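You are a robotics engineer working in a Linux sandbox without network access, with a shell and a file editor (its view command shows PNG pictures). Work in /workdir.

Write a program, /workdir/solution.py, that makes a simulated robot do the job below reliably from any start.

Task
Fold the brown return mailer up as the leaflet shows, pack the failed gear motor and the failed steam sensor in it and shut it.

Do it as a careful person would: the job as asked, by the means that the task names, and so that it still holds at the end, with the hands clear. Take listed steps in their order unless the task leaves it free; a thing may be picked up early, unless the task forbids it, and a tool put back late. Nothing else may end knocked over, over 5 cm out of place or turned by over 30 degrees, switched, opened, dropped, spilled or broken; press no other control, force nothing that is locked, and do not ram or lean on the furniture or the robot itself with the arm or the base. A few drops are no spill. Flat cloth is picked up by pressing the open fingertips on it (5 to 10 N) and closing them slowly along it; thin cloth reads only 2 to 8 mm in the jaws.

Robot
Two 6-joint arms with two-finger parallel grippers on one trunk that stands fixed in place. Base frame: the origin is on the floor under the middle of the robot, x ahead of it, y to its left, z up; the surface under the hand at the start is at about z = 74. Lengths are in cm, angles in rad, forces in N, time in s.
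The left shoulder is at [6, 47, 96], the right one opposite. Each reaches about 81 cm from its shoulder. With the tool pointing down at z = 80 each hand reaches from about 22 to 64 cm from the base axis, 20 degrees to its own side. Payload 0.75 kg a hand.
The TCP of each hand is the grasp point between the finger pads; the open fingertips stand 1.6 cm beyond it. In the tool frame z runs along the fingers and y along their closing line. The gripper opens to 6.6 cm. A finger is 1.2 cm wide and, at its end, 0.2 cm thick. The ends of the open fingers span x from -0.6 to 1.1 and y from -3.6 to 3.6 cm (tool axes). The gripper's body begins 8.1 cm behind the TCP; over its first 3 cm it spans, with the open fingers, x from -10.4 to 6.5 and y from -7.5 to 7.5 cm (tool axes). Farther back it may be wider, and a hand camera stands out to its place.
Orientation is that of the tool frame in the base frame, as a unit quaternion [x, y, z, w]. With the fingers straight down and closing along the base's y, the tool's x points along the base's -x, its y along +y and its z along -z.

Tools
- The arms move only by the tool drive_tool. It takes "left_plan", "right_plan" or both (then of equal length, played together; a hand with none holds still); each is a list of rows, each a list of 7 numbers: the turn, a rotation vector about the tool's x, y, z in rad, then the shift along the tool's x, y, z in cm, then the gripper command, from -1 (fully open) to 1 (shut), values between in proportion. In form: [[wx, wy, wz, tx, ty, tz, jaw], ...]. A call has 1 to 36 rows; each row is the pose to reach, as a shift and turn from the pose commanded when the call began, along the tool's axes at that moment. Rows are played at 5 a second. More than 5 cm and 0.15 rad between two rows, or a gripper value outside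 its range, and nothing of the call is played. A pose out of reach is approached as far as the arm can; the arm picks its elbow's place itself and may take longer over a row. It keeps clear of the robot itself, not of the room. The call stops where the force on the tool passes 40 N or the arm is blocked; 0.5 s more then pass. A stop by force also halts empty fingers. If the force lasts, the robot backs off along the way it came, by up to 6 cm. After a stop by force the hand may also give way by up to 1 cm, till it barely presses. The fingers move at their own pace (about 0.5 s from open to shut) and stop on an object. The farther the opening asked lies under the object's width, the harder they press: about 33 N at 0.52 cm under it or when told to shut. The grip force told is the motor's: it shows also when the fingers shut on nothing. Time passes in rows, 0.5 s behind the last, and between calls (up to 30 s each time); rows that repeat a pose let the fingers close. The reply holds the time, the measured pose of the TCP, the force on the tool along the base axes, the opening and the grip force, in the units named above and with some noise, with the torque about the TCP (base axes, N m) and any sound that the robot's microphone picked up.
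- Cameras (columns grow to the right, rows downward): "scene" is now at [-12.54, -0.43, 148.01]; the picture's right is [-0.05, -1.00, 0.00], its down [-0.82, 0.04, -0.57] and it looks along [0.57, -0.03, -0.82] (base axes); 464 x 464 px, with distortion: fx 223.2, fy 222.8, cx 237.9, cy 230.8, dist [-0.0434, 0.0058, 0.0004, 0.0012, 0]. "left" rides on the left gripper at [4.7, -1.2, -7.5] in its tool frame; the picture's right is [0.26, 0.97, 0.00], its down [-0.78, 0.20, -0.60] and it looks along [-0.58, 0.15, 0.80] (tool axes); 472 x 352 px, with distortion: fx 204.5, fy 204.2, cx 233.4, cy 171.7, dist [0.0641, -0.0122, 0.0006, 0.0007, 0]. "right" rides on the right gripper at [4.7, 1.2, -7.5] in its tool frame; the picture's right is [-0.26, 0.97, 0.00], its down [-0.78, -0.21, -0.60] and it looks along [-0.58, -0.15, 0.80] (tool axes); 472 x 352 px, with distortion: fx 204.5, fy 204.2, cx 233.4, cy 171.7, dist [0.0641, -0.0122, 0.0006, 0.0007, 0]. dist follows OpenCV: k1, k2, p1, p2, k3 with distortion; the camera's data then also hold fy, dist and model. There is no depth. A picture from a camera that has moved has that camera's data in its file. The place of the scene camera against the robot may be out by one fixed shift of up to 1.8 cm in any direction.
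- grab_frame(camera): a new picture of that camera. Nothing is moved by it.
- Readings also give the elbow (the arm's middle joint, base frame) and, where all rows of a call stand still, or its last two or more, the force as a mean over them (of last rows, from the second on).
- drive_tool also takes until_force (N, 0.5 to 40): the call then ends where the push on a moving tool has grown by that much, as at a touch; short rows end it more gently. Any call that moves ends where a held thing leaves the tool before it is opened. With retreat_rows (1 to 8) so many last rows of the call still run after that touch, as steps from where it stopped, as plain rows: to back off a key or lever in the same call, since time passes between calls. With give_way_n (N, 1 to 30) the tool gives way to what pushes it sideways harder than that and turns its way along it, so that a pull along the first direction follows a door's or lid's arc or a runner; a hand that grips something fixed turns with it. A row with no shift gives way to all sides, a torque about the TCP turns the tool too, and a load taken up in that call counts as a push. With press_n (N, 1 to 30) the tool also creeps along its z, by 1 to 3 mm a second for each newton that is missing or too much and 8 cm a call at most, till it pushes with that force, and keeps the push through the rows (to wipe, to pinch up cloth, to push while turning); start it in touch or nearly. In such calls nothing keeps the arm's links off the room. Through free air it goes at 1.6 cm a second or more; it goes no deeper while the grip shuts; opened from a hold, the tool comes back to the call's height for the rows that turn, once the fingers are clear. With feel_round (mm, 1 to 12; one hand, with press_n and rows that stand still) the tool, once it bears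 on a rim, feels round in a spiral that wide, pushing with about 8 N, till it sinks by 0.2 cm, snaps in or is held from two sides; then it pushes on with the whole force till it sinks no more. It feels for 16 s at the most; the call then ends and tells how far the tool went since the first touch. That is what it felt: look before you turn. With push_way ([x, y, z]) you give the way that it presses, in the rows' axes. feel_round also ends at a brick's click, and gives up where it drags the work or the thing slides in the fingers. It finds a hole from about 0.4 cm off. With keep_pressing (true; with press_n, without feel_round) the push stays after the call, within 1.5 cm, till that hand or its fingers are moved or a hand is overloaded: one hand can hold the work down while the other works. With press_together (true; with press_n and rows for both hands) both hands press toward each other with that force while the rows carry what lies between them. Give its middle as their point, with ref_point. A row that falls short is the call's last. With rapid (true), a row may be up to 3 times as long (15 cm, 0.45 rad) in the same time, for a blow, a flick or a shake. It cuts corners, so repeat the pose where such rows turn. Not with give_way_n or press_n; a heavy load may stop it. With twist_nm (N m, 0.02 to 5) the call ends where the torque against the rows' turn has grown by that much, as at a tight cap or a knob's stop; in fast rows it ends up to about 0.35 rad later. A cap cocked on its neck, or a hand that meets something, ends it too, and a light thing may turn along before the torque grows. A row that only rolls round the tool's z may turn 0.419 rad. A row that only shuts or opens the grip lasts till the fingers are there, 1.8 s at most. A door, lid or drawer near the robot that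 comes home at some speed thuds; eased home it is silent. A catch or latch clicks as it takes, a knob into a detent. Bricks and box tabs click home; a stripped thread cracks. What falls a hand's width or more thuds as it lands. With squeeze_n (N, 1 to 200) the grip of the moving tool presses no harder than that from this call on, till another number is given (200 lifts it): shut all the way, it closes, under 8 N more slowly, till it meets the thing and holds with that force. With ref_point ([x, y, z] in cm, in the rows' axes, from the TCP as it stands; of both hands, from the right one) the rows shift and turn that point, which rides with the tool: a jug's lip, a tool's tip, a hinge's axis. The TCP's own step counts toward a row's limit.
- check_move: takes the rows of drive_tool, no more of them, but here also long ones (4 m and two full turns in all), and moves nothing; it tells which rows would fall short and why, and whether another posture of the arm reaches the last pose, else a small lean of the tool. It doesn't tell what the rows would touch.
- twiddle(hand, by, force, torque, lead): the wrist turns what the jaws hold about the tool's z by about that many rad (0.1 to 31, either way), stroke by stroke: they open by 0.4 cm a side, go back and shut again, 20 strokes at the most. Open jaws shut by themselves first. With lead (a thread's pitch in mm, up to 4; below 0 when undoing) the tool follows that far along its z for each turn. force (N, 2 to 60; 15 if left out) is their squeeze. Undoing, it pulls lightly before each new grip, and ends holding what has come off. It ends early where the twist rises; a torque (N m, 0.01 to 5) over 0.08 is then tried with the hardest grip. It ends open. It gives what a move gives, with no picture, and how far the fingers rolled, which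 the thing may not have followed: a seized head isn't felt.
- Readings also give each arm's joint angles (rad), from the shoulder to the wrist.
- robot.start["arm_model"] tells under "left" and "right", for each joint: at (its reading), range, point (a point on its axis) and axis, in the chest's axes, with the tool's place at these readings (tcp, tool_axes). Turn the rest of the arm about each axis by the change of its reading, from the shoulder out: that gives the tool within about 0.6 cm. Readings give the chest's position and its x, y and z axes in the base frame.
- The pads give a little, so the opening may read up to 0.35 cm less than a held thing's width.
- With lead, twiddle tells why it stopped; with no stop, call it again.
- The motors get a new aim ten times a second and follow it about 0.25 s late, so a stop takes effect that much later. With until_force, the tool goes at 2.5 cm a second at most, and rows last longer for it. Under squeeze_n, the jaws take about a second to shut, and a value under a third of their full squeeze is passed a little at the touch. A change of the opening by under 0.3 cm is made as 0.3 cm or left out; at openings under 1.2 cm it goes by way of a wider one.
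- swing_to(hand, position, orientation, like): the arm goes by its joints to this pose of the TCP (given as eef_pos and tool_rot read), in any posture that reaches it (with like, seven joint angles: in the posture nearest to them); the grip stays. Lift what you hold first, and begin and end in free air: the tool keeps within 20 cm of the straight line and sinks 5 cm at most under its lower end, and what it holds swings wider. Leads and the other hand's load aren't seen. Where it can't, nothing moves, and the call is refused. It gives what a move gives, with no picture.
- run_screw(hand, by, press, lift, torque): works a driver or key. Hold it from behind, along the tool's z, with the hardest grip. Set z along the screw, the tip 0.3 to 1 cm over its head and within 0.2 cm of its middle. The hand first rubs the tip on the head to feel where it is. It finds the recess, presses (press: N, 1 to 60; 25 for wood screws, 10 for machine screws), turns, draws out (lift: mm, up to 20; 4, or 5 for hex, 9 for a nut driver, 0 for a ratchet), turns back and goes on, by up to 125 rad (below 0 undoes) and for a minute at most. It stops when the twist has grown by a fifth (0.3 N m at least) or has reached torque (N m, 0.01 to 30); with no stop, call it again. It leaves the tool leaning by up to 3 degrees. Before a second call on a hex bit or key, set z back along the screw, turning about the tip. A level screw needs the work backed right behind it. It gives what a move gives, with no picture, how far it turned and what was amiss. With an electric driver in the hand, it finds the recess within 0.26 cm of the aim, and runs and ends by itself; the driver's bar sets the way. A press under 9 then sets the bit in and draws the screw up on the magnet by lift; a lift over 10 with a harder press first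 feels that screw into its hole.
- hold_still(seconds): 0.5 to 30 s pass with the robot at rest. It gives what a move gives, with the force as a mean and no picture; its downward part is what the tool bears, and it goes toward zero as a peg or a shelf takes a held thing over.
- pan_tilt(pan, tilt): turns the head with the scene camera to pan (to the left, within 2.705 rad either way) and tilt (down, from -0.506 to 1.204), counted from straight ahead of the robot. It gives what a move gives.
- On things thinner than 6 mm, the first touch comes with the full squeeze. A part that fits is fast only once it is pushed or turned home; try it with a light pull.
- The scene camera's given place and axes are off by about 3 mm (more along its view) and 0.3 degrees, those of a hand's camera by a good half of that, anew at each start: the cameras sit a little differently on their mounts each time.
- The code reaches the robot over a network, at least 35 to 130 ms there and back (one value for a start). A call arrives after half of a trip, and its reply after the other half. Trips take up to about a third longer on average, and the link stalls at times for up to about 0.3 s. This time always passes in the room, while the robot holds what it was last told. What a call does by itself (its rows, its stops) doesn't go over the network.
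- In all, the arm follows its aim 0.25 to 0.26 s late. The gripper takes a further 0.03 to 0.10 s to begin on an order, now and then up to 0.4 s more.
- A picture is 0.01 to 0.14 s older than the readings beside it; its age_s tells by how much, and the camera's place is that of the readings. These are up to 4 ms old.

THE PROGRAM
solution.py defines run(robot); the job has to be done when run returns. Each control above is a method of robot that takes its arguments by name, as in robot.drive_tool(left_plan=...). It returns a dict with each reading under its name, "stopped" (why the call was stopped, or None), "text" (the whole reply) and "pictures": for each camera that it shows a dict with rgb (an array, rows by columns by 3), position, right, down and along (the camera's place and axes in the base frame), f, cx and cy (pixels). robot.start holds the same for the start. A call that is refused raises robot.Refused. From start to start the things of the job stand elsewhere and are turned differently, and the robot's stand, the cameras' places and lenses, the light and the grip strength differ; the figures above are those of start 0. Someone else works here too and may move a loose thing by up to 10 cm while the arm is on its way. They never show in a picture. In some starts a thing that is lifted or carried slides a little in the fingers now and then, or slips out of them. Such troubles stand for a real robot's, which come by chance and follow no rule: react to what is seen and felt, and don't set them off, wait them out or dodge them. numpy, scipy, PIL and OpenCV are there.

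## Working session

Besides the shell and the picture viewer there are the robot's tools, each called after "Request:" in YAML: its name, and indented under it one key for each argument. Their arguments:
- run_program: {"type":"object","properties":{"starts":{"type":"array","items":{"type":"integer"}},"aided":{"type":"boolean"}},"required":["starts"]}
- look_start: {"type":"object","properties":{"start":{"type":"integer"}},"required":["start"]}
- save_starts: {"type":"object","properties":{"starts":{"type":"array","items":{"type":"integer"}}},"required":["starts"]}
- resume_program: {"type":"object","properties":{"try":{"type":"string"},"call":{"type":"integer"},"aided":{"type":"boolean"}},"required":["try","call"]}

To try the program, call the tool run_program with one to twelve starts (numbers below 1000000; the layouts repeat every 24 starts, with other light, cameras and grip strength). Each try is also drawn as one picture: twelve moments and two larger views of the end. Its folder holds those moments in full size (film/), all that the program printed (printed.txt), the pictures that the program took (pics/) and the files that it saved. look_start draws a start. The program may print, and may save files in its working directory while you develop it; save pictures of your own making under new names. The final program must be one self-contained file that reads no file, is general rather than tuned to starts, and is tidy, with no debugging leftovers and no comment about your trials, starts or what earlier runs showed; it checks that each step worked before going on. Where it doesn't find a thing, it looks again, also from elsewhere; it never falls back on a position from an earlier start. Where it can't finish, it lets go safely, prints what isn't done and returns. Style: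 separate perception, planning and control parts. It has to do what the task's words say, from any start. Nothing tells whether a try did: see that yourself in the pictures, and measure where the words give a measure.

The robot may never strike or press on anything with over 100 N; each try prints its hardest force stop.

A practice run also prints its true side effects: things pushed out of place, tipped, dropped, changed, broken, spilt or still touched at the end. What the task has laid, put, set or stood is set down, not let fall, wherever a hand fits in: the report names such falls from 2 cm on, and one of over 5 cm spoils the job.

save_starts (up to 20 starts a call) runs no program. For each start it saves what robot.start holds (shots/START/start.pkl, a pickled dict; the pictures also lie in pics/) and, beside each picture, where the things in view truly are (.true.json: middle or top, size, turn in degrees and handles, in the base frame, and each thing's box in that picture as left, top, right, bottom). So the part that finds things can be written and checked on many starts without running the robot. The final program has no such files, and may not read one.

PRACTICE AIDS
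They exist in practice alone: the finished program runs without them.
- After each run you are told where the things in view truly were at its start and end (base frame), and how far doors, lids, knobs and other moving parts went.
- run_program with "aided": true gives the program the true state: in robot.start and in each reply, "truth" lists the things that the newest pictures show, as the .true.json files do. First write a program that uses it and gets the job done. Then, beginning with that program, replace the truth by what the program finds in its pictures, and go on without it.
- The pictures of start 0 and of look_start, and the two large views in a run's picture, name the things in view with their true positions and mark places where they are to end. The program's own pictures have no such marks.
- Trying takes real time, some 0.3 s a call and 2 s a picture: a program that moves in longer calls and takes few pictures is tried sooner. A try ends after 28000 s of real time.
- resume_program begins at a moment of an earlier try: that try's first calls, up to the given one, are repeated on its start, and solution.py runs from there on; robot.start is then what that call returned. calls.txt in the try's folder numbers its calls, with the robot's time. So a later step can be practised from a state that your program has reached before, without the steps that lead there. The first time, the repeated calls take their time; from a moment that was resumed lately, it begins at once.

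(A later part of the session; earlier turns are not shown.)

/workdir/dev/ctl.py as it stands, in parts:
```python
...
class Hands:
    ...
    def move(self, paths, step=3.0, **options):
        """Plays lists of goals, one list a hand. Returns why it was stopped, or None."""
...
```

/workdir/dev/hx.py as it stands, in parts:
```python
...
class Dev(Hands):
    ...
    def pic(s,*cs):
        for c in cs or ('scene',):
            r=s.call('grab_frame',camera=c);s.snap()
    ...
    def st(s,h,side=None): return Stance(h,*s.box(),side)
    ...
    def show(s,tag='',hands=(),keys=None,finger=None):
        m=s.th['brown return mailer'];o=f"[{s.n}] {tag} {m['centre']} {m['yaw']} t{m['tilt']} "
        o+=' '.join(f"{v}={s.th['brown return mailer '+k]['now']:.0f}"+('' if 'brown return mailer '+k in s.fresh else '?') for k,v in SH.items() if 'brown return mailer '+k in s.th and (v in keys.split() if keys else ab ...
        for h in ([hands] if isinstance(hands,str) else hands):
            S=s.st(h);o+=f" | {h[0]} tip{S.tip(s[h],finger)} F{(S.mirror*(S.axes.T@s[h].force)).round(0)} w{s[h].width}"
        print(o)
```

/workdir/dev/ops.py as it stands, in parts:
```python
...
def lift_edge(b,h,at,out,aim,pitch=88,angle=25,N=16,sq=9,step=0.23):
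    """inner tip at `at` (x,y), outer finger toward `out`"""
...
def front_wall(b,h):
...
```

```bash
cd /workdir; cat dev/model.py dev/clr.py dev/hx.py dev/ops.py
```

```text
from ctl import *

MID = 0.15


def both_sides(half):
    return [(-x, y) for x, y in half[::-1]] + half


def build_panels():
    """Each panel of the flat blank: its parent, a point on its crease, the crease's direction, its outline."""
    panels = {
        "floor": (None, None, None, both_sides([(8.33, -4.9), (8.33, 4.9)])),
        "front": ("floor", (0, -4.9), (-1, 0), both_sides([(8, -4.9), (8, -10.7)])),
        "back": ("floor", (0, 4.9), (1, 0), both_sides([(8, 4.9), (8, 10.68)])),
        "lid": ("back", (0, 10.68), (1, 0), both_sides([(7.2, 10.68), (7.2, 20.18)])),
        "flap": ("lid", (0, 20.18), (1, 0), both_sides([(6.6, 20.18), (6.6, 23.4), (6.2, 24.5), (5, 25.3)])),
    }
    ear = [(8, 5.4), (12.4, 5.4), (12.4, 8.9), (10, 10.3), (8, 10.5)]
    wing = [(7.2, 11), (8.3, 11.25), (9.2, 11.8), (10, 12.5), (11, 13.7), (11.85, 15), (11.85, 17.9), (7.2, 19.5)]
    for hand, side in SIDE.items():
        for name, parent, outline in [
                ("front ear", "front", [(x, -y) for x, y in ear]),
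                ("back ear", "back", ear),
                ("wing", "lid", wing),
                ("outer", "floor", [(8.33, -5), (14.14, -5), (14.14, 5), (8.33, 5)]),
                ("top", hand + " outer", [(14.14, -4.65), (14.81, -4.65), (14.81, 4.65), (14.14, 4.65)]),
                ("inner", hand + " top", [(14.81, -4.6), (20.35, -4.35), (20.35, 4.35), (14.81, 4.6)])]:
            outline = [(side * x, y) for x, y in outline]
            panels[f"{hand} {name}"] = (parent, (outline[0][0], 0), (0, -side), outline)
    return panels


PANELS = build_panels()


def panel_frames(angles):
    """The motion (turn, shift) that takes each panel from the flat blank to its place at these crease angles."""
    frames = {"floor": (np.eye(3), np.zeros(3))}
    for name, (parent, point, direction, _) in PANELS.items():
        if parent:
            R0, t0 = frames[parent]
            R = R0 @ from_rotvec(vec(*direction, 0) * np.radians(angles.get(name, 0)))
            frames[name] = (R, t0 + (R0 - R) @ vec(*point, MID))
    return frames
from hx import *
from model import *
import cv2
def _pp():
    o={}
    for n,(_,_,_,ol) in PANELS.items():
        ol=np.array(ol,'f');g=np.array([(x,y) for x in np.arange(ol[:,0].min(),ol[:,0].max(),0.5) for y in np.arange(ol[:,1].min(),ol[:,1].max(),0.5) if cv2.pointPolygonTest(ol,(float(x),float(y)),False)>=0])
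        e=np.vstack([np.linspace(a,b,int(np.linalg.norm(b-a)/0.3)+2) for a,b in zip(ol,np.roll(ol,1,0))]);g=np.vstack([g,e]);o[n]=np.c_[g,np.full(len(g),MID)]
    return o
PP=_pp()
BOX=[((-2.3,2.5),(-7.7,7.7),(-10.2,-7.5)),((4,6.5),(-2,2),(-9.3,-7)),((-10.8,-6),(-2.2,2.2),(-14,-9.8)),((-6,2),(-2,2),(-14,-10)),((-2.8,2.8),(-2.8,2.8),(-23,-14))]
def sdf(P,w):
    """P in tool frame -> distances to fingers, body"""
    body=np.min([np.linalg.norm(np.maximum(np.abs(P-np.mean(B,1))-np.diff(B,axis=1)[:,0]/2,0),axis=1)+np.minimum((np.abs(P-np.mean(B,1))-np.diff(B,axis=1)[:,0]/2).max(1),0) for B in map(np.array,BOX)],0)
    d=1.6-P[:,2];y=np.abs(P[:,1])-w/2;dd=np.clip(d,0,6.3)
    f=np.max([-d,d-9.2,(np.abs(P[:,0]-0.2)-0.78-0.35*dd)*0.94,0.07*dd-y,(y-0.2-0.42*dd)*0.92],0)
    return f,body
def gap(g,S,angles,skip=()):
    fr=panel_frames(angles);out=[]
    for n,P in PP.items():
        if n in skip: continue
        R,t=fr[n];Q=((P@R.T+t)@S.axes.T+S.origin-g.p)@g.R;f,b=sdf(Q,g.opening);out+=[(f.min()-0.15,n+'/f'),(b.min()-0.15,n+'/B')]
    return sorted(out)
def gaps(g,S,angles,lim=1.0,skip=('floor',)): return ' '.join(f'{n}:{d:.1f}' for d,n in gap(g,S,angles,skip) if d<lim)
def pts(g): return g.p+hand_pts(jaw_command(g.opening))@g.R.T
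def hh(a,b):
    f,bd=sdf((pts(a)-b.p)@b.R,b.opening);f2,bd2=sdf((pts(b)-a.p)@a.R,a.opening);return round(min(f.min(),bd.min(),f2.min(),bd2.min()),1)
def low(g): P=pts(g);return round(P[HAND_BODY0:,2].min()-74,1)
def plat(g): P=pts(g);return round(np.linalg.norm(np.maximum(P[:,[0,2]]-[17,83],0),axis=1).min(),1)
"""dev harness"""
import sys,os,pickle,glob,copy,builtins,traceback
from ctl import *
import lib
from lib import SH,hand_pts,HAND_BODY0
np.set_printoptions(precision=2,suppress=True,linewidth=200)
_log=open('log.txt','a',buffering=1) if 'runs' in os.getcwd() else None
def print(*a,**k): builtins.print(*a,**k,file=_log)
DRY=False;DN=-UP;L,R_=LEFT,RIGHT;LO=(0,0,-1)
CAL={23:([-0.49,-0.26,0.02,1.84,0.11,-1.76],[1.12,0.14,-0.24,-1.98,-0.79,-1.09]),1:([-0.7,-0.71,0.7,3.23,-1.63,-0.77],[2.19,0.47,-0.5,-6.13,-0.12,-0.72]),2:([0.1,-0.3,0.16,1.01,-0.7,2.62],[-0.01,-0.01,0.36,1.49,-1.8,-1.11])}
def key(r): return (round(r['time'],2),tuple(r['left_eef_pos']),tuple(r['right_eef_pos']))
def find_snap(start,k):
    best=None
    for f in sorted(glob.glob(f'/workdir/tmp/snaps/{start}_*.pkl'),key=os.path.getmtime):
        t=float(f.split('_')[-1][:-4])
        if abs(t-k[0])>1.5: continue
        for kk,v in pickle.load(open(f,'rb')).items():
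            d=abs(kk[0]-k[0])*0.3+np.linalg.norm(np.r_[kk[1],kk[2]]-np.r_[k[1],k[2]])
            if best is None or d<=best[0]: best=(d,v,kk)
    print('snap',k,best[2],best[1][1])
    return best[1]
class Dev(Hands):
    def __init__(s,robot,start=23):
        s.robot=robot;s.last=robot.start;s.snaps={};s.th={};s.n=0;s.depth=0;s.shots=[];s.mem={}
        f=f'/workdir/tmp/snaps/{start}_{robot.start["time"]:.2f}.pkl';s.start=start
        if robot.start['time']>0:
            s.arms,s.n,s.th,s.mem=find_snap(start,key(robot.start))
            for a in s.arms.values(): a.read(robot.start)
        else:
            super().__init__(robot)
            if start in CAL:
                for h,o in zip((LEFT,RIGHT),CAL[start]): s[h].offset=np.radians(o);s[h].rebase()
        s.note(robot.start)
    def snap(s):
        if DRY or s.depth: return
        f=f'/workdir/tmp/snaps/{s.start}_{s.last["time"]:.2f}.pkl';d=pickle.load(open(f,'rb')) if os.path.exists(f) else {}
        d[key(s.last)]=(s.arms,s.n,s.th,s.mem);pickle.dump(d,open(f,'wb'))
    def note(s,r):
        s.fresh={}
        for t in r.get('truth') or []: s.fresh[t['name']]=s.th[t['name']]=t
    def call(s,tool,**k):
        r=super().call(tool,**k);s.n+=1;s.note(r)
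        if 'left_eef_pos' in r:s.last=r
        ex=[l for l in r['text'].split('\n') if l and not l.startswith(('time','left_','right_','chest','head pan','left joints','right joints','taken','stops so far'))]
        if ex:print('  !!',s.n,ex)
        return r
    def _wrap(name):
        def f(s,*a,**k):
            s.snap();s.depth+=1
            try:r=getattr(Hands,name)(s,*a,**k)
            finally:s.depth-=1
            s.snap();return r
        return f
    move,reach,press,wait,swing=map(_wrap,('move','reach','press','wait','swing'))
    def pic(s,*cs):
        for c in cs or ('scene',):
            r=s.call('grab_frame',camera=c);s.snap()
    def box(s):
        m=s.th['brown return mailer'];return vec(*m['centre'][:2],74),turn(UP,m['yaw'])
    def st(s,h,side=None): return Stance(h,*s.box(),side)
    def ang(s,k):
        n='brown return mailer '+{v:a for a,v in SH.items()}[k]
        return s.th[n]['now'] if n in s.th else np.nan
    def show(s,tag='',hands=(),keys=None,finger=None):
        m=s.th['brown return mailer'];o=f"[{s.n}] {tag} {m['centre']} {m['yaw']} t{m['tilt']} "
        o+=' '.join(f"{v}={s.th['brown return mailer '+k]['now']:.0f}"+('' if 'brown return mailer '+k in s.fresh else '?') for k,v in SH.items() if 'brown return mailer '+k in s.th and (v in keys.split() if keys else abs(s.th['brown return mailer '+k]['now'])>1))
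        for h in ([hands] if isinstance(hands,str) else hands):
            S=s.st(h);o+=f" | {h[0]} tip{S.tip(s[h],finger)} F{(S.mirror*(S.axes.T@s[h].force)).round(0)} w{s[h].width}"
        print(o)
from hx import *
import hx
def sind(a): return np.sin(np.radians(a))
def cosd(a): return np.cos(np.radians(a))
def lift_edge(b,h,at,out,aim,pitch=88,angle=25,N=16,sq=9,step=0.23):
    """inner tip at `at` (x,y), outer finger toward `out`"""
    IN=tuple(-np.array(out));sg=np.sign(out[0]*sind(aim)+out[1]*cosd(aim))
    z0=0.32+0.95*max(0,cosd(pitch))
    def G(tilt,z=z0,w=6.6,cmd=None):
        g=S((*at,z),(aim,pitch,0,sg*tilt),w,IN);return replace(g,opening=w if cmd is None else cmd)
    def sh(t): T=b.st(h);b.show(t+f' in{T.tip(b[h],IN)} out{T.tip(b[h],out)} w{b[h].width} t{b.last["time"]}')
    for attempt in range(3):
        S=b.st(h)
        b.reach({h:[G(-2,4),G(-2,z0+0.8)]},tries=2);b.move({h:G(-2,z0+0.05)},step=0.3)
        b.press(h,DN,N,rows=6,keep_pressing=True)
        for i in range(3):
            e=step-(S.tip(b[h],IN)[2]-S.tip(b[h],out)[2])
            if abs(e)<0.03:break
            b.press(h,DN,N,path=[G(0)]+[G(-np.degrees(e/6.6))]*2,keep_pressing=True)
        b.press(h,DN,N,path=[G(0),G(0,cmd=0)],squeeze_n=sq,keep_pressing=True);sh('squeeze')
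        w=b[h].width
        b.press(h,DN,N,path=[G(14*k/4,w=w,cmd=0) for k in range(5)],keep_pressing=True);sh('tilt')
        if hx.DRY or b[h].width>w-0.4:break
        let_go(b,h)
    else: raise Trouble('no lift')
    b.press(h,DN,N,path=[G(14+(angle-14)*k/3,w=w,cmd=0) for k in range(4)],keep_pressing=True);sh('tilt')
    let_go(b,h);sh('let go')
def let_go(b,h,up=3,w=6.6):
    b[h].rebase();p=b[h].pose();z=p.R[:,2];w0=b[h].width;rise=abs(p.R[2,1])*(w-w0)/2
    b.move({h:[replace(p,opening=w).shifted(UP*(0.5+rise)),replace(p,opening=w).shifted(UP*(up+rise)-z)]},step=1.0,squeeze_n=200)
def wall_grip(S,s,th,X=10,r=4.2,beta=55,w=0,back=0):
    return S((X+back*cosd(beta),s*(4.9+(r+back*sind(beta))*cosd(th)),0.15+(r+back*sind(beta))*sind(th)),(0,beta,0,s*(th-90)),w)
def park(b,h):
    return b.st(h)((20,0,16),(20,80,0,0),6.6)
def hold(b,h,at,att,N=17,via=(4,0,8)):
    S=b.st(h);z0=0.32+0.95*cosd(att[1])*abs(cosd(att[2]))
    b.reach({h:[S(vec(*at,z0)+via,att),S((*at,z0+0.8),att)]},tries=1,within=0.3);b.move({h:S((*at,z0+0.05),att)},step=0.3)
    b.press(h,DN,N,rows=6,keep_pressing=True);b.show('hold',h)
def unhold(b,h,by=(6,0,8)):
    S=b.st(h);b[h].rebase();p=b[h].pose();b.move({h:[p.shifted(UP*1.0),p.shifted(S.way(*by))]})


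def front_wall(b,h):
    o=OTHER[h];X=2.8;OUT=(0,-1,0);att=(0,89,0,4)
    lift_edge(b,h,(X,-4.35),OUT,0,angle=30,sq=10);S=b.st(h)
    b.move({h:S((X,-11.4,3),att,6.6,OUT),o:b.st(o)((8,2.4,9),(-10,55,0,0))})
    hold(b,o,(3,2.4),(-10,55,0,0),20)
    b.reach({h:S((X,-11.2,1.0),att,6.6,OUT)},tries=1);b.move({h:S((X,-11.1,0.3),att,6.6,OUT)},step=0.4);b.show('behind',h,finger=OUT)
    b.press(h,S.way(0,1,0),3.5,rows=7);b.show('in',h,finger=OUT)
    for i in range(3): b.press(h,S.way(0,1,0),3.5,rows=6,shift=UP*1.65);b.show('up',h,finger=OUT)
    S=b.st(h);G=lambda th,w=0,back=0,r=3.6,beta=85:wall_grip(S,-1,th,X,r,beta,w,back);f=S.way(0,3,0)
    b.move({h:[S((X,-5.4,4.6),(0,87,0,0),2.5,OUT).pushing(f*0.3),G(90,1.0).pushing(f*0.3),G(90,0).pushing(f*0.3)]},step=0.5);b.show('pinch',h)
    unhold(b,o);b.move({o:park(b,o)});th=90;b.show('alone',h);S=b.st(h)
    b[h].rebase()
    for a in(115,130,140):
        b.move({h:[G(x,beta=85-(x-90)*0.25).pushing(DN*5) for x in np.linspace(th,a,int(a-th)//4+1)[1:]]});th=a;b.show(f'fold {a}',h)
    b.wait(3);b.pic('scene');b.show('held',h)
    b.move({h:[G(x,beta=85-max(x-90,0)*0.25) for x in np.arange(138,80,-4)]});b.show('back',h)
    b.move({h:[G(82,3,beta=85),G(82,3,5,beta=85)]},step=1.5);b.show('free',h)
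    b.move({h:S((12,0,12),(45,85,0,0),6.6)});b.pic('scene');b.show('free',h)
def ear_grip(S,th,e,p,a,s,w=0,off=0.0,back=0):
    """rear pad (or the middle, w=0) on the back ear: a beyond its crease, s up the wall, fingers p from the ear's length"""
    up=vec(0,cosd(th),sind(th));n=vec(0,-sind(th),cosd(th));X=vec(1,0,0)
    out=cosd(e)*X+sind(e)*n;m=cosd(e)*n-sind(e)*X
    tip=vec(8,4.9,0.15)+a*out+s*up+(w/2-off)*m;z=-(cosd(p)*out+sind(p)*up);tip=tip-back*z
    z=S.way(*z);y=S.way(*-m)*(1 if S.hand==LEFT else -1);R=np.c_[np.cross(y,z),y,z]
    return Goal(S.origin+S.way(*tip)-TIP_AHEAD*z,R,w)
```

```bash
cd /workdir; cat dev/lib.py dev/dry.py dev/ik.py dev/fit1.py dev/mont.py; cat solution.py
```

```text
import numpy as np, cv2, pickle, builtins
_log=open('log.txt','a',buffering=1) if 'runs' in __import__('os').getcwd() else None
def print(*a,**k): builtins.print(*a,**k,file=_log)
from scipy.spatial.transform import Rotation as Rot
np.set_printoptions(precision=2,suppress=True,linewidth=200)
A=lambda *a: np.array(a,float)
def unit(v): v=np.asarray(v,float); return v/np.linalg.norm(v)
def frame(z, x=None, y=None):
    z=unit(z)
    if x is None:
        x=np.cross(y,z)
    x=np.array(x,float);x=unit(x-z*(x@z))
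    return np.column_stack([x,np.cross(z,x),z])
def rot(axis,deg): return Rot.from_rotvec(unit(axis)*np.radians(deg)).as_matrix()
def rv(R): return Rot.from_matrix(R).as_rotvec()
def rod(a,t):
    K=np.array([[0,-a[2],a[1]],[a[2],0,-a[0]],[-a[1],a[0],0]]);return np.eye(3)+np.sin(t)*K+(1-np.cos(t))*K@K
class Kin:
    J=[0,1,3,4,5,6]
    def __init__(s,m):
        s.at=np.array(m['at'])[s.J];s.rng=np.array(m['range'])[s.J];s.pt=np.array(m['point'])[s.J]+[0,0,96];s.ax=np.array([unit(m['axis'][j]) for j in s.J])
        s.tcp=np.array(m['tcp'])+[0,0,96];s.R=Rot.from_matrix(np.array(m['tool_axes']).T).as_matrix()
    def fk(s,q,full=False):
        R=np.eye(3);t=np.zeros(3);P=[];Ax=[]
        for i in range(6):
            P.append(R@s.pt[i]+t);Ax.append(R@s.ax[i])
            Ri=rod(s.ax[i],q[i]-s.at[i]);t=t+R@(s.pt[i]-Ri@s.pt[i]);R=R@Ri
        p=R@s.tcp+t
        return (p,R@s.R,np.array(P),np.array(Ax)) if full else (p,R@s.R)
    def jac(s,q):
        p,R,P,Ax=s.fk(q,True);return np.vstack([np.cross(Ax,p-P).T,Ax.T])
    def ik(s,p,R,q,n=60):
        q=np.array(q,float)
        for _ in range(n):
            p0,R0,P,Ax=s.fk(q,True);e=np.r_[p-p0,20*rv(R@R0.T)]
            if np.linalg.norm(e)<1e-2:break
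            J=np.vstack([np.cross(Ax,p0-P).T,20*Ax.T])
            d=np.linalg.solve(J.T@J+0.5*np.eye(6),J.T@e);d*=min(1,0.3/np.abs(d).max())
            q=np.clip(q+d,s.rng[:,0],s.rng[:,1])
        return q,np.linalg.norm(e)
def project(cam,P):
    d=np.atleast_2d(P)-cam['position'];z=d@cam['along'];x=d@cam['right']/z;y=d@cam['down']/z
    k1,k2,p1,p2,k3=cam['dist'];r=x*x+y*y;g=1+k1*r+k2*r*r+k3*r**3
    return np.c_[cam['cx']+cam['f']*(x*g+2*p1*x*y+p2*(r+2*x*x)),cam['cy']+cam['fy']*(y*g+p1*(r+2*y*y)+2*p2*x*y)]
def rays(cam,uv):
    K=np.array([[cam['f'],0,cam['cx']],[0,cam['fy'],cam['cy']],[0,0,1]])
    n=cv2.undistortPointsIter(np.asarray(uv,float).reshape(-1,1,2),K,np.array(cam['dist'],float),None,None,(3,30,1e-6)).reshape(-1,2)
    return n[:,:1]*cam['right']+n[:,1:]*cam['down']+np.array(cam['along'])
SH={'front wall':'F','back wall':'B','lid':'L','tuck flap':'T','left front ear':'lfe','right front ear':'rfe','left back ear':'lbe','right back ear':'rbe',
 'left outer wall':'lo','left wall top':'lt','left inner wall':'li','right outer wall':'ro','right wall top':'rt','right inner wall':'ri','left lid wing':'lw','right lid wing':'rw'}
KP=A(60,240,210,30,100,15);LAG=A(1.5,11,7.5,2,4,1)*1e-3
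DRY=False;PLAT_X=17.8;PLAT_Z=84
def _box(x,y,z,d=1.5):
    g=[np.linspace(a,b,max(2,int(abs(b-a)/d)+1)) for a,b in(x,y,z)];G=np.stack(np.meshgrid(*g,indexing='ij'),-1)
    m=np.ones(G.shape[:3],bool);m[1:-1,1:-1,1:-1]=False;return G[m]
BODY=np.vstack([_box((-2.3,2.5),(-7.7,7.7),(-10.2,-7.6)),_box((4,6.5),(-2,2),(-9.3,-7)),_box((-10.8,-6),(-2.2,2.2),(-14,-9.8)),_box((-4,2),(-2,2),(-14,-10)),_box((-2.8,2.8),(-2.8,2.8),(-23,-14))])
FING=np.array([(x*(0.6+0.35*min(d,6.3))+0.25,0.1+y*(0.1+0.42*min(d,6.2)),1.6-d) for d in np.arange(0,9.1,1) for x in(-1,0,1) for y in(0,1)])
HAND_BODY0=2*len(FING)
def hand_pts(jaw):
    w=(1-jaw)*3.3/2;f=FING+[0,w,0];return np.vstack([f,f*[1,-1,1],BODY])
class Bot:
    def __init__(s,robot,cmd=None):
        s.r=robot;s.last=robot.start;s.n=0
        s.cmd={h:s.pose(h) for h in('left','right')} if cmd is None else cmd
        s.jaw={h:(1.0 if s.last[h+'_gripper_width']<0.2 else 1-s.last[h+'_gripper_width']/3.3) for h in('left','right')}
        s.jaw={h:float(np.clip(v,-1,1)) for h,v in s.jaw.items()}
        s.th={};s.rec=[];s.note(s.last);s.hist=[]
        am=robot.start.get('arm_model') or pickle.load(open('/workdir/shots/23/start.pkl','rb'))['arm_model']
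        s.K={h:Kin(am[h]) for h in s.cmd};s.des={};s.q={};s.lag={}
        for h in s.K: s.sync(h)
    def pose(s,h): return np.array(s.last[h+'_eef_pos']),Rot.from_quat(s.last[h+'_tool_rot']).as_matrix()
    def note(s,r):
        s.fresh={}
        for t in r.get('truth') or []:
            s.fresh[t['name']]=s.th[t['name']]=t
    def call(s,name,**k):
        r=getattr(s.r,name)(**k);s.n+=1;s.note(r)
        if 'left_eef_pos' in r:s.last=r
        ex=[l for l in r['text'].split('\n') if not l.startswith(('time','left_','right_','chest','head pan','left joints','right joints','taken','stops so far'))]
        if ex:print('  !!',s.n,ex)
        s.rec.append((name,k,{a:v for a,v in r.items() if a not in('pictures','text')}))
        return r
    def pic(s,c='scene'):
        return s.call('grab_frame',camera=c)['pictures'][c]
    def box(s):
        m=s.th['brown return mailer'];a=np.radians(m['yaw']);c=np.array(m['centre'],float);c[2]=74
        return c,np.array([[np.cos(a),-np.sin(a),0],[np.sin(a),np.cos(a),0],[0,0,1]])
    def angles(s):
        o=' '.join(f"{v}={s.fresh['brown return mailer '+k]['now']:.1f}" for k,v in SH.items() if 'brown return mailer '+k in s.fresh)
        m=s.fresh.get('brown return mailer')
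        return (f"{m['centre']} {m['yaw']} t{m['tilt']} " if m else '')+o
    def show(s,tag='',hands=('left','right')):
        o=f"[{s.n}] {tag} t={s.last['time']}"
        for h in hands:
            p,R=s.pose(h);o+=f" | {h[0]} p{p} e{p-s.des[h][0]} F{np.array(s.last[h+'_force']).round(0)} w{s.last[h+'_gripper_width']}"
        print(o,'|',s.angles())
    def check(s,h,p,R,jaw,q):
        s.now=getattr(s,'now',{});P=p+hand_pts(jaw)@R.T;s.now[h]=P;m=[]
        if ((P[:,0]<PLAT_X)&(P[:,2]<PLAT_Z)).any():m.append('platform')
        if P[HAND_BODY0:,2].min()<74.3:m.append('table')
        o='left' if h=='right' else 'right'
        if o in s.now:
            d=np.linalg.norm(P[:,None]-s.now[o][None],axis=2).min()
            if d<1.5:m.append(f'hands{d:.0f}')
        if abs(q[4])<0.15:m.append('wrist singular')
        k=(s.n,h,tuple(m))
        if m and k!=getattr(s,'_k',{}).get(h):builtins.print('   CHECK call',s.n+1,h,m,p,q)
        s._k={**getattr(s,'_k',{}),h:k}
    def sync(s,h):
        s.cmd[h]=s.pose(h);s.des[h]=(*s.pose(h),s.jaw[h],np.zeros(3));s.q[h]=np.array(s.last[h+'_joint angles'])[Kin.J];s.lag[h]=np.zeros(6)
    def adopt(s,h):
        p,R=s.pose(h);q=np.array(s.last[h+'_joint angles'])[Kin.J];dx=s.K[h].jac(q)@s.lag[h]
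        s.cmd[h]=(p+dx[:3],Rot.from_rotvec(dx[3:]).as_matrix()@R);s.des[h]=(p,R,s.jaw[h],np.zeros(3));s.q[h]=q
    def servo(s,tol=0.15,n=3,**k):
        H=[h for h in('left','right') if h in k];T={h:(k[h] if isinstance(k[h],tuple) else k[h][-1]) for h in H}
        for h in H:s.adopt(h)
        s.go(**k)
        for i in range(n):
            bad={h:T[h] for h in H if np.linalg.norm(s.pose(h)[0]-T[h][0])>tol or np.linalg.norm(rv(s.pose(h)[1].T@T[h][1]))>0.03}
            if not bad:break
            for h in bad:s.adopt(h)
            s.go(**bad)
    def press(s,h,way,N,rows=8,shift=(0,0,0),jaw=None,**k):
        R=s.pose(h)[1];q0=np.array(s.last[h+'_joint angles'])[Kin.J];j=s.jaw[h] if jaw is None else jaw
        r=s.call('drive_tool',**{h+'_plan':[[0,0,0,*map(float,R.T@np.array(shift,float)*(i+1)/rows),float(j)] for i in range(rows)]},push_way=list(map(float,R.T@unit(way))),press_n=N,**k)
        s.jaw[h]=j;s.lag[h]=np.clip(s.lag[h]+3*(np.array(s.last[h+'_joint angles'])[Kin.J]-q0),-LAG,LAG);s.adopt(h)
        if DRY:s.r.c[h]=s.cmd[h]
        return r
    def go(s,left=None,right=None,v=3.0,w=0.12,**kw):
        """each: list of (p,R[,jaw[,F]]) waypoints"""
        W={h:x for h,x in(('left',left),('right',right)) if x is not None}
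        W={h:([x] if isinstance(x,tuple) else x) for h,x in W.items()}
        rows={h:[] for h in W};cur={h:s.des[h] for h in W}
        for i in range(max(len(x) for x in W.values())):
            nx={}
            for h in W:
                a=W[h][min(i,len(W[h])-1)]
                nx[h]=(cur[h][0] if a[0] is None else np.array(a[0],float),cur[h][1] if a[1] is None else a[1],a[2] if len(a)>2 and a[2] is not None else cur[h][2],np.array(a[3],float) if len(a)>3 else np.zeros(3))
            n=max(1,max(int(np.ceil(max(np.linalg.norm(nx[h][0]-cur[h][0])/v,np.linalg.norm(rv(cur[h][1].T@nx[h][1]))/w,np.linalg.norm(nx[h][3]-cur[h][3])/4))) for h in W))
            for h in W:
                d=rv(cur[h][1].T@nx[h][1]);K=s.K[h]
                for k in range(1,n+1):
                    p=cur[h][0]+(nx[h][0]-cur[h][0])*k/n;R=cur[h][1]@Rot.from_rotvec(d*k/n).as_matrix();F=cur[h][3]+(nx[h][3]-cur[h][3])*k/n
                    q,e=K.ik(p,R,s.q[h])
                    if e>0.5: raise Exception(f'IK {h} {p} {e} {q}')
                    if DRY: s.check(h,p,R,nx[h][2],q)
                    s.lag[h]=np.clip(s.lag[h]+3*(q-s.q[h]),-LAG,LAG);s.q[h]=q
                    J=K.jac(q);dx=J@(s.lag[h]+(J[:3].T@F/100+J[3:].T@np.cross(R@A(0,0,0.016),F))/KP)
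                    rows[h].append((p+dx[:3],Rot.from_rotvec(dx[3:]).as_matrix()@R,nx[h][2]))
            cur=nx
        N=len(next(iter(rows.values())))
        for h in W: s.des[h]=cur[h]
        for a in range(0,N,36):
            k={}
            for h in W:
                p0,R0=s.cmd[h]
                k[h+'_plan']=[[*map(float,rv(R0.T@R)),*map(float,R0.T@(p-p0)),float(j)] for p,R,j in rows[h][a:a+36]]
            r=s.call('drive_tool',**k,**kw)
            for h in W:
                p,R,j=rows[h][a:a+36][-1];s.cmd[h]=(p,R);s.jaw[h]=j
                if any(x.startswith(h+' hand out of reach') for x in r): s.sync(h)
            s.hist.append((s.n,dict(s.cmd),dict(s.jaw),dict(s.des)))
            if r['stopped']:
                for h in s.cmd: s.sync(h)
                break
        return r
    def save(s): pickle.dump((s.hist,s.rec),open('hist.pkl','wb'))
def ori(az,el,roll=0):
    a,e=np.radians([az,el]);z=A(np.cos(e)*np.cos(a),np.cos(e)*np.sin(a),-np.sin(e));x=-A(np.sin(e)*np.cos(a),np.sin(e)*np.sin(a),np.cos(e))
    return frame(z,x)@rot([0,0,1],roll)
class Fr:
    def __init__(s,c,R): s.c=c;s.R=R
    def __call__(s,p,O,jaw=1,f=0,F=(0,0,0)):
        """tip (finger f: -1,0,1 along tool y; 'lo' the lower one) at p in this frame"""
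        R=s.R@O
        if f=='lo': f=-np.sign(R[2,1])
        w=(1-jaw)*3.3
        return (s.c+s.R@np.array(p,float)-R@A(0,f*w/2,1.6),R,jaw,s.R@A(*F))
    def tip(s,b,h,f=0):
        p,R=b.pose(h)
        if f=='lo': f=-np.sign(R[2,1])
        return s.R.T@(p+R@A(0,f*b.last[h+'_gripper_width']/2,1.6)-s.c)
def boxfr(x,y,yaw):
    return Fr(A(x,y,74),rot([0,0,1],yaw))
def pick(b,keys):
    a=b.angles();return a.split(' t')[0]+' '+' '.join(x for x in a.split() if x.split('=')[0] in keys.split())

def ang(b,k):
    n='brown return mailer '+{v:a for a,v in SH.items()}[k]
    return b.fresh[n]['now'] if n in b.fresh else np.nan
def touch(b,h,F,L,p,f='lo',step=0.4,tol=0.22):
    """descend from p; returns tip reading at contact"""
    p=np.array(p,float)
    for i in range(8):
        b.go(**{h:L(p)});t=F.tip(b,h,f)
        if t[2]-p[2]>tol and i: return t
        p[2]-=step
    return t
"""dry.py START [TIME]: kinematic dry run of solution.py (from a snapshot if TIME is given)"""
import sys;sys.path.insert(0,'/workdir/dev')
import os;os.chdir('/workdir/tmp')
from hx import *
import hx,ctl,json,runpy
from scipy.spatial.transform import Rotation as Rot
class Fake:
    class Refused(Exception):pass
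    def __init__(s,n,t=None):
        s.start=pickle.load(open(f'/workdir/shots/{n}/start.pkl','rb'));th={}
        for f in glob.glob(f'/workdir/shots/{n}/pics/*.true.json'):
            for x in json.load(open(f))['things']: th[x['name']]=x
        s.K={h:Kinematics(s.start['arm_model'][h],vec(0,0,96)) for h in SIDE}
        if t:
            d=pickle.load(open(f'/workdir/tmp/snaps/{n}_{t:.2f}.pkl','rb'));k=list(d)[-1];arms,_,th,_=d[k];s.start['time']=k[0]
            for h,a in arms.items():
                s.start[h+'_eef_pos']=list(a.read_p);s.start[h+'_tool_rot']=list(Rot.from_matrix(a.read_R).as_quat());s.start[h+'_joint angles']=list(np.insert(a.q,2,0));s.start[h+'_gripper_width']=a.width
        for k in SH: th.setdefault('brown return mailer '+k,{'name':'brown return mailer '+k,'now':0.})
        s.start['truth']=list(th.values());s.r=dict(s.start);s.r['text']='';s.n=0;s.now={};s.k={}
        s.c={h:(np.array(s.r[h+'_eef_pos']),Rot.from_quat(s.r[h+'_tool_rot']).as_matrix()) for h in s.K}
    def check(s,h,p,R,jaw,q,sing=True):
        a=s.dev[h];D,t=a.kin.displacement(q,a.offset);P=(p+hand_pts(jaw)@R.T)@D.T+t;s.now[h]=P;m=[]
        if ((P[:,0]<17.8)&(P[:,2]<84)).any():m.append('platform')
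        if P[HAND_BODY0:,2].min()<74.3:m.append('table')
        if OTHER[h] in s.now:
            d=np.linalg.norm(P[:,None]-s.now[OTHER[h]][None],axis=2).min()
            if d<1.5:m.append(f'hands{d:.0f}')
        if sing and abs(q[4])<0.15:m.append('wrist singular')
        k=(s.dev.n,tuple(m))
        if m and k!=s.k.get(h):builtins.print('   CHECK call',s.dev.n+1,h,m,p,q)
        s.k[h]=k
    def drive_tool(s,**k):
        H=[h for h in s.K if h+'_plan' in k];N=len(k[H[0]+'_plan']);c0=dict(s.c);pr={h:np.zeros(7) for h in H}
        for i in range(N):
            for h in H:
                p0,R0=c0[h];q=np.array(s.r[h+'_joint angles'])[Kinematics.JOINTS];r=np.array(k[h+'_plan'][i]);p=p0+R0@r[3:6];R=R0@from_rotvec(r[:3]);q,e=s.K[h].solve(p,R,q)
                if np.linalg.norm(r[3:6]-pr[h][3:6])>5 or np.linalg.norm(rotvec(from_rotvec(pr[h][:3]).T@from_rotvec(r[:3])))>0.15:builtins.print('ROW TOO LONG',h,s.dev.n+1,i,r-pr[h])
                pr[h]=r;r=r.copy()
                if 'press_n' in k and r[6]>0.99 and s.r[h+'_gripper_width']>5:r[6]=-0.85
                s.check(h,p,R,r[6],q);s.c[h]=(p,R);s.r[h+'_joint angles']=list(np.insert(q,2,0));s.r[h+'_gripper_width']=round((1-r[6])*3.3,2)
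        for h in H:
            p,R=s.c[h];q=np.array(s.r[h+'_joint angles'])[Kinematics.JOINTS]
            if 'press_n' in k: s.dev[h].lag*=0
            else:
                D,t=s.K[h].displacement(q,-s.dev[h].lag);p=D@p+t;R=D@R;s.r[h+'_joint angles']=list(np.insert(q-s.dev[h].lag,2,0))
            s.r[h+'_eef_pos']=list(p);s.r[h+'_tool_rot']=list(Rot.from_matrix(R).as_quat())
        s.r['time']+=0.5+0.2*N
        return dict(s.r)
    def swing_to(s,hand,position,orientation,like):
        h=hand;q0=np.array(s.r[h+'_joint angles'])[Kinematics.JOINTS];q1=np.array(like)[Kinematics.JOINTS];P=[]
        for u in np.linspace(0,1,20):
            q=q0+(q1-q0)*u;p,R,_=s.K[h].chain(q);P.append(p);s.check(h,p,R,1-s.r[h+'_gripper_width']/3.3,np.where(np.arange(6)==4,1,q) if 0 else q,False)
        builtins.print('   swing',h,np.degrees(q0).round(),np.degrees(q1).round(),'box',np.min(P,0).round(),np.max(P,0).round())
        s.r[h+'_joint angles']=list(like);s.r[h+'_eef_pos']=position;s.r[h+'_tool_rot']=orientation;s.c[h]=(np.array(position),Rot.from_quat(orientation).as_matrix());s.r['time']+=3
        return dict(s.r)
    def __getattr__(s,n): return lambda **k: dict(s.r,pictures=s.start['pictures'])
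hx.DRY=True
f=Fake(int(sys.argv[1]),float(sys.argv[2]) if len(sys.argv)>2 else None)
_i=Dev.__init__
def init(s,*a,**k): _i(s,*a,**k);f.dev=s
Dev.__init__=init
runpy.run_path('/workdir/solution.py')['run'](f);print('time',f.r['time'])
from ops import *
m=pickle.load(open('/workdir/shots/23/start.pkl','rb'))['arm_model']
K={h:Kinematics(m[h],vec(0,0,96)) for h in SIDE}
def free(h):
    k=copy.deepcopy(K[h]);k.range[3]=k.range[5]=(-9,9);k.range[4]=(-3,3);return k
KF={h:free(h) for h in SIDE}
def scan(h,goals,tag=''):
    q=vec(-0.75*SIDE[h]*(-1 if 0 else 1)*-1,0.3,1.4,0,1.4,-0.75*SIDE[h]*-1) if 0 else vec(-0.78*SIDE[h]*-1,0.3,1.4,0,1.4,0.78*SIDE[h])
    q=vec(0.76,0.3,1.4,0,1.4,0.76);p,R,_=KF[h].chain(q);cur=Goal(p,R,0);out=[]
    for g in goals:
        for k in range(1,11):
            x=between(cur,g,k/10);q,e=KF[h].solve(x.p,x.R,q)
        cur=g;out.append(f"{np.degrees(q).round().astype(int)}"+(f'!{e:.0f}' if e>0.5 else ''))
    print(tag,h,' '.join(out))
def ST(h,x=36,y=0,yaw=-90): return Stance(h,vec(x,y,74),turn(UP,yaw))
from lib import *
from fit0 import samples,moved
from scipy.ndimage import map_coordinates
half=[(1.1,-10.7),(8,-10.65),(10,-10.3),(12.4,-8.9),(12.4,-5.4),None,(12.5,-5),(14.05,-5),None,(14.1,-4.65),(20.35,-4.35),(20.35,-1),None,(20.35,1),(20.35,4.35),(14.1,4.65),None,(14.05,5),(12.5,5),None,(12.4,5.4),(12.4,8.9),(10,10.3),(8.5,10.45),None,(8.3,11.25),(9.2,11.8),(10,12.5),(11,13.7),(11.85,15),(11.85,17.9),(7.2,19.5),None,(6.6,20.5),(6.6,23.4),(6.2,24.5),(5,25.3),None,(5,25.35),(0,25.35)]
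P0,N0=samples(half)
def edges(cc,g,P,N,r):
    H,W=g.shape;d=P-cc['position'];ok=d@cc['along']>0.5*np.linalg.norm(d,axis=1)
    u=project(cc,P);T=np.cross(N,[0,0,1]);t=project(cc,P+0.05*T)-u;n=np.c_[t[:,1],-t[:,0]];n/=np.linalg.norm(n,axis=1)[:,None];n*=np.sign(((project(cc,P+0.05*N)-u)*n).sum(1))[:,None]
    ok&=(u[:,0]>4)&(u[:,0]<W-5)&(u[:,1]>4)&(u[:,1]<H-5)
    s=np.arange(-r-3,r+3.01,0.5);q=u[:,None]+n[:,None]*s[None,:,None];v=map_coordinates(g,[q[...,1],q[...,0]],order=1,mode='nearest')
    gr=v[:,4:-8]-v[:,8:-4];k=gr.argmax(1);i=np.arange(len(k));kk=np.clip(k,1,gr.shape[1]-2)
    a,b,cx=gr[i,kk-1],gr[i,kk],gr[i,kk+1];off=s[6:-6][kk]+0.5*np.clip(0.5*(a-cx)/np.minimum(a-2*b+cx,-1e-6),-1,1)
    ok&=(b>15)&(v[i,kk+12]>28)&(v[i,kk]>70)
    return ok,u,n,off
def campose(K,c,q,dq,m):
    p0,R0=K.fk(q);p1,R1=K.fk(q+dq);D=R1@R0.T;pos=p1+D@(c['position']-p0)+R1@m[:3];D=R1@Rot.from_rotvec(m[3:]).as_matrix()@R0.T
    return dict(c,position=pos,**{k:D@c[k] for k in('right','down','along')})
def grav(K,q):
    p,R,P,Ax=K.fk(q,True)
    M=[(1.5,(P[1]+P[2])/2),(1.2,(P[2]+P[4])/2),(0.4,P[4]),(0.9,p-13*R[:,2])];first=[1,2,3,5]
    t=np.zeros(6)
    for (m,c),f in zip(M,first):
        for j in range(f+1):t[j]+=Ax[j]@np.cross((c-P[j])/100,[0,0,-9.81*m])
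    return t
if __name__=='__main__':
    B={23:(35.1,-1.9,-82),1:(35.2,-6.2,-109),2:(39.8,-1.9,-121)};ALL={}
    for st in B:
        S,s0=pickle.load(open(f'/workdir/runs/028_start{st}/views.pkl','rb'));K={h:Kin(s0['arm_model'][h]) for h in('left','right')};V=[]
        for h,c,r in S:
            c={k:np.array(v) if k!='rgb' else v for k,v in c.items()};im=c['rgb'].astype('f');V.append((h,c,np.array(r[h+'_joint angles'])[Kin.J],cv2.GaussianBlur(im[:,:,0]-0.3*im[:,:,2],(0,0),0.8)))
        sig=np.r_[[0.05,0.05,0.006],np.tile(np.r_[[0.03]*6,[0.15]*3,[0.003]*3],2)];x=np.zeros(27)
        def cam(x,v):
            o=3 if v[0]=='left' else 15;return campose(K[v[0]],v[1],v[2],x[o:o+6],x[o+6:o+12])
        def pts(x):
            R=rot([0,0,1],B[st][2]+np.degrees(x[2]));return P0@R.T+[B[st][0]+x[0],B[st][1]+x[1],74],N0@R.T
        for r in(24,20,16,12,8,6,5,4):
            P,N=pts(x);Js=[];os=[];ids=[]
            for i,v in enumerate(V):
                ok,u,n,off=edges(cam(x,v),v[3],P,N,r);J=np.zeros((ok.sum(),27));o=3 if v[0]=='left' else 15
                if not ok.any():continue
                for j in [0,1,2,*range(o,o+12)]:
                    y=x.copy();y[j]+=1e-4;J[:,j]=((project(cam(y,v),pts(y)[0][ok])-u[ok])*n[ok]).sum(1)/1e-4
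                Js.append(J);os.append(off[ok]);ids+=[i]*ok.sum()
            J=np.vstack(Js);o=np.concatenate(os);dx=np.zeros(27);Pr=np.diag(1/sig**2)
            for sc in(r,r/2,r/3):
                w=0.05/(1+((o-J@dx)/sc)**2)**2;dx=np.linalg.solve(J.T@(J*w[:,None])+Pr,J.T@(w*o)-Pr@x)
            x+=dx
        res=o-J@dx;ids=np.array(ids)
        print(st,x[:3],'L',np.degrees(x[3:9]),x[9:12],'R',np.degrees(x[15:21]),x[21:24]);print('  med res',np.array([np.median(np.abs(res[ids==i])) for i in range(32)]))
        # per view residual pose
        P,N=pts(x);out=[]
        for i,v in enumerate(V):
            c=cam(x,v);y=np.zeros(6)
            for r in(6,4,3,3):
                cc=moved(c,y);ok,u,n,off=edges(cc,v[3],P,N,r);J=np.stack([((project(moved(c,y+e*1e-3),P)-u)*n).sum(1)/1e-3 for e in np.eye(6)],1)[ok];o=off[ok];dx=np.zeros(6);Pr=np.diag(1/A(.5,.5,.5,.03,.03,.03)**2)
                for sc in(r,r/2,0.8):
                    w=1/(1+((o-J@dx)/sc)**2)**2;dx=np.linalg.solve(J.T@(J*w[:,None])+Pr,J.T@(w*o)-Pr@y)
                y+=dx
            tip=K[v[0]].fk(v[2]);tip=tip[0]+1.6*tip[1][:,2];dt=y[:3]+np.cross(y[3:],tip-c['position'])
            out.append(np.r_[dt,np.degrees(y[3:]),np.median(np.abs(o-J@dx))])
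            ALL[st,i]=(v[0],v[1],v[2],moved(c,y),J.T@(J*w[:,None]),K[v[0]])
        out=np.array(out);print('  per-view rms L',np.sqrt((out[::2]**2).mean(0)),'R',np.sqrt((out[1::2]**2).mean(0)))
    pickle.dump(ALL,open('/workdir/tmp/all.pkl','wb'))
import sys,cv2,numpy as np,glob
# mont.py run cols scale names...
def mont(ims,cols):
    h=max(i.shape[0] for i in ims);w=max(i.shape[1] for i in ims)
    ims=[cv2.copyMakeBorder(i,0,h-i.shape[0],0,w-i.shape[1],0) for i in ims]
    while len(ims)%cols: ims.append(np.zeros_like(ims[0]))
    return np.vstack([np.hstack(ims[i:i+cols]) for i in range(0,len(ims),cols)])
if __name__=='__main__':
    run=glob.glob(f'/workdir/runs/{sys.argv[1]}_*')[0];cols=int(sys.argv[2]);sc=float(sys.argv[3]);ims=[]
    for n in sys.argv[4:]:
        for f in sorted(glob.glob(f'{run}/pics/*{n}*.png')):
            im=cv2.imread(f)
            if 'scene' in f:
                import json;from lib import project
                c={k:np.array(v) for k,v in json.load(open(f[:-3]+'json')).items()};u=project(c,[[37,0,80]])[0].astype(int)
                im=cv2.resize(cv2.getRectSubPix(im,(157,117),(float(u[0]),float(u[1]))),(472,352),interpolation=cv2.INTER_CUBIC)
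            else: im=im[::-1,::-1].copy()
            im=(255*(im/255.)**0.75).astype(np.uint8)
            im=cv2.resize(im,None,fx=sc,fy=sc,interpolation=cv2.INTER_CUBIC)
            cv2.putText(im,f.split('/')[-1][:-4],(4,16),0,0.55,(0,255,255),2);ims.append(im)
    cv2.imwrite('/workdir/tmp/a.png',mont(ims,cols))
import sys; sys.path.insert(0,'/workdir/dev')
from ops import *
def run(robot):
    b=Dev(robot,23)
    front_wall(b,R_)
    h=R_;S=b.st(h)
    b.move({h:S((15,16,8),(0,55,-90,0),6.6,(1,0,0))})
    hold(b,LEFT,(2,3),(10,60,-80,0),20,via=(3,0,10))
    scoop(b,h,S,(11.85,16.4),(1,0,0),(0,55,-90,0),4.0,'rw');back_off(b,h,S,(1,0,0));b.show('off');b.pic('scene',R_)
```

View /workdir/start0/pics/000_scene.png

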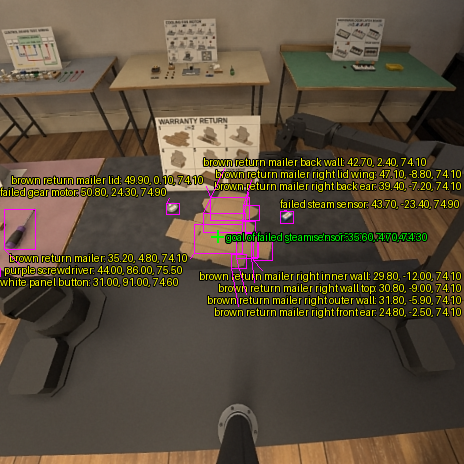

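```bash
cd /workdir; cat > solution.py <<'E'
import sys; sys.path.insert(0,'/workdir/dev')
from ops import *
def run(robot):
    b=Dev(robot,23)
    front_wall(b,R_)
    lift_edge(b,R_,(7.2,7.3),(1,0,0),90,angle=30)
    b.move({R_:b.st(R_)((12,7,12),(45,85,0,0),6.6)});b.pic('scene');b.show('end')
E
python dev/dry.py 23 | grep -v '^\['
```

```text
time 56.800000000000004
```

Request:
run_program:
  starts: [23]
  aided: true

```text
start 23: the program crashed; ended at 47 s after 26 calls; force stops 0; side effects: wr box front is still touched; picture: runs/042_start23/film.png
truly, at the start (base frame, cm): brown return mailer middle [35.1, -1.9, 74.1], turned -82.0 degrees; failed gear motor middle [39.5, 29.3, 74.9], turned -104.0 degrees; brown return mailer inside top [35.5, -1.9, 74.3], turned -82.0 degrees; failed steam sensor middle [30.6, -28.9, 74.9], turned -89.0 degrees; brown return mailer right inner wall middle [37.6, -19.4, 74.1], turned to -0.0 degrees (shut 90.0, open 0.0); brown return mailer right wall top middle [37.2, -16.2, 74.1], turned to -0.0 degrees (shut 90.0, open 0.0); brown return mailer right outer wall middle [36.7, -13.0, 74.1], turned to -0.0 degrees (shut 90.0, open 0.0); brown return mailer right front ear middle [29.0, -13.0, 74.1], turned to -0.0 degrees (shut 90.0, open 0.0); brown return mailer right back ear middle [44.1, -10.8, 74.1], turned to 0.0 degrees (shut 90.0, open 0.0); brown return mailer left inner wall middle [32.6, 15.5, 74.1], turned to -0.0 degrees (shut 90.0, open 0.0); brown return mailer left wall top middle [33.0, 12.4, 74.1], turned to -0.0 degrees (shut 90.0, open 0.0); brown return mailer left outer wall middle [33.5, 9.2, 74.1], turned to -0.0 degrees (shut 90.0, open 0.0); brown return mailer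 left front ear middle [26.1, 7.0, 74.1], turned to -0.0 degrees (shut 90.0, open 0.0); brown return mailer left back ear middle [41.2, 9.2, 74.1], turned to 0.0 degrees (shut 90.0, open 0.0); brown return mailer right lid wing middle [51.7, -8.9, 74.1], turned to 0.0 degrees (shut 90.0, open 0.0); brown return mailer front wall middle [27.4, -3.0, 74.1], turned to 0.0 degrees (shut 90.0, open 0.0)
truly, at the end (base frame, cm): brown return mailer middle [36.8, -2.2, 74.1], turned -82.0 degrees; failed gear motor middle [39.5, 29.3, 74.9], turned -104.0 degrees; brown return mailer inside top [37.2, -2.2, 74.3], turned -82.0 degrees; failed steam sensor middle [30.6, -28.9, 74.9], turned -89.0 degrees; brown return mailer front wall middle [33.9, -2.6, 76.3], turned to 131.5 degrees (shut 90.0, open 0.0); brown return mailer right front ear middle [35.2, -12.7, 76.2], turned to -0.0 degrees (shut 90.0, open 0.0); brown return mailer right outer wall middle [38.4, -13.4, 74.2], turned to 0.3 degrees (shut 90.0, open 0.0); brown return mailer back wall middle [44.6, -1.1, 74.2], turned to 0.1 degrees (shut 90.0, open 0.0); brown return mailer right back ear middle [45.8, -11.2, 74.2], turned to 0.5 degrees (shut 90.0, open 0.0); brown return mailer right wall top middle [38.9, -16.6, 74.2], turned to -0.0 degrees (shut 90.0, open 0.0); brown return mailer left front ear middle [32.4, 7.4, 76.2], turned to 0.0 degrees (shut 90.0, open 0.0); brown return mailer left outer wall middle [35.3, 8.9, 74.2], turned to 0.1 degrees (shut 90.0, open 0.0); brown return mailer right inner wall middle [39.3, -19.7, 74.2], turned to -0.0 degrees (shut 90.0, open 0.0); brown return mailer left inner wall middle [34.4, 15.2, 74.2], turned to -0.0 degrees (shut 90.0, open 0.0); brown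 return mailer left back ear middle [43.0, 8.9, 74.2], turned to 0.1 degrees (shut 90.0, open 0.0); brown return mailer left wall top middle [34.8, 12.1, 74.2], turned to -0.0 degrees (shut 90.0, open 0.0)
truly, parts that move: brown return mailer right inner wall turns from 90 (shut) to 0 (open) degrees: -0 at the start, -0 to -0 on the way, -0 at the end; brown return mailer right wall top turns from 90 (shut) to 0 (open) degrees: -0 at the start, -0 to -0 on the way, -0 at the end; brown return mailer right outer wall turns from 90 (shut) to 0 (open) degrees: -0 at the start, -0 to 0.6 on the way, 0.3 at the end; brown return mailer right front ear turns from 90 (shut) to 0 (open) degrees: -0 at the start, -0 to -0 on the way, -0 at the end; brown return mailer right back ear turns from 90 (shut) to 0 (open) degrees: 0 at the start, 0 to 0.5 on the way, 0.5 at the end; brown return mailer left inner wall turns from 90 (shut) to 0 (open) degrees: -0 at the start, -0 to -0 on the way, -0 at the end; brown return mailer left wall top turns from 90 (shut) to 0 (open) degrees: -0 at the start, -0 to -0 on the way, -0 at the end; brown return mailer left outer wall turns from 90 (shut) to 0 (open) degrees: -0 at the start, -0 to 0.1 on the way, 0.1 at the end
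Traceback (most recent call last):
  File "solution.py", line 5, in run
    front_wall(b,R_)
    ~~~~~~~~~~^^^^^^
  File "/workdir/dev/ops.py", line 56, in front_wall
    b.move({h:[G(x,beta=85-(x-90)*0.25).pushing(DN*5) for x in np.linspace(th,a,int(a-th)//4+1)[1:]]});th=a;b.show(f'fold {a}',h)
    ~~~~~~^^^^^^^^^^^^^^^^^^^^^^^^^^^^^^^^^^^^^^^^^^^^^^^^^^^^^^^^^^^^^^^^^^^^^^^^^^^^^^^^^^^^^^^^^^^^
  File "/workdir/dev/hx.py", line 50, in f
    try:r=getattr(Hands,name)(s,*a,**k)
          ~~~~~~~~~~~~~~~~~~~^^^^^^^^^^
  File "/workdir/dev/ctl.py", line 195, in move
    rows[name] += [(*self[name].command_for(between(a, b, k / count)), b.opening)
                     ~~~~~~~~~~~~~~~~~~~~~~^^^^^^^^^^^^^^^^^^^^^^^^^^
  File "/workdir/dev/ctl.py", line 149, in command_for
    raise Trouble(f"the {self.name} hand cannot reach {goal.p.round(1)}")
ctl.Trouble: the right hand cannot reach [36.3 -5.6 77.4]
```

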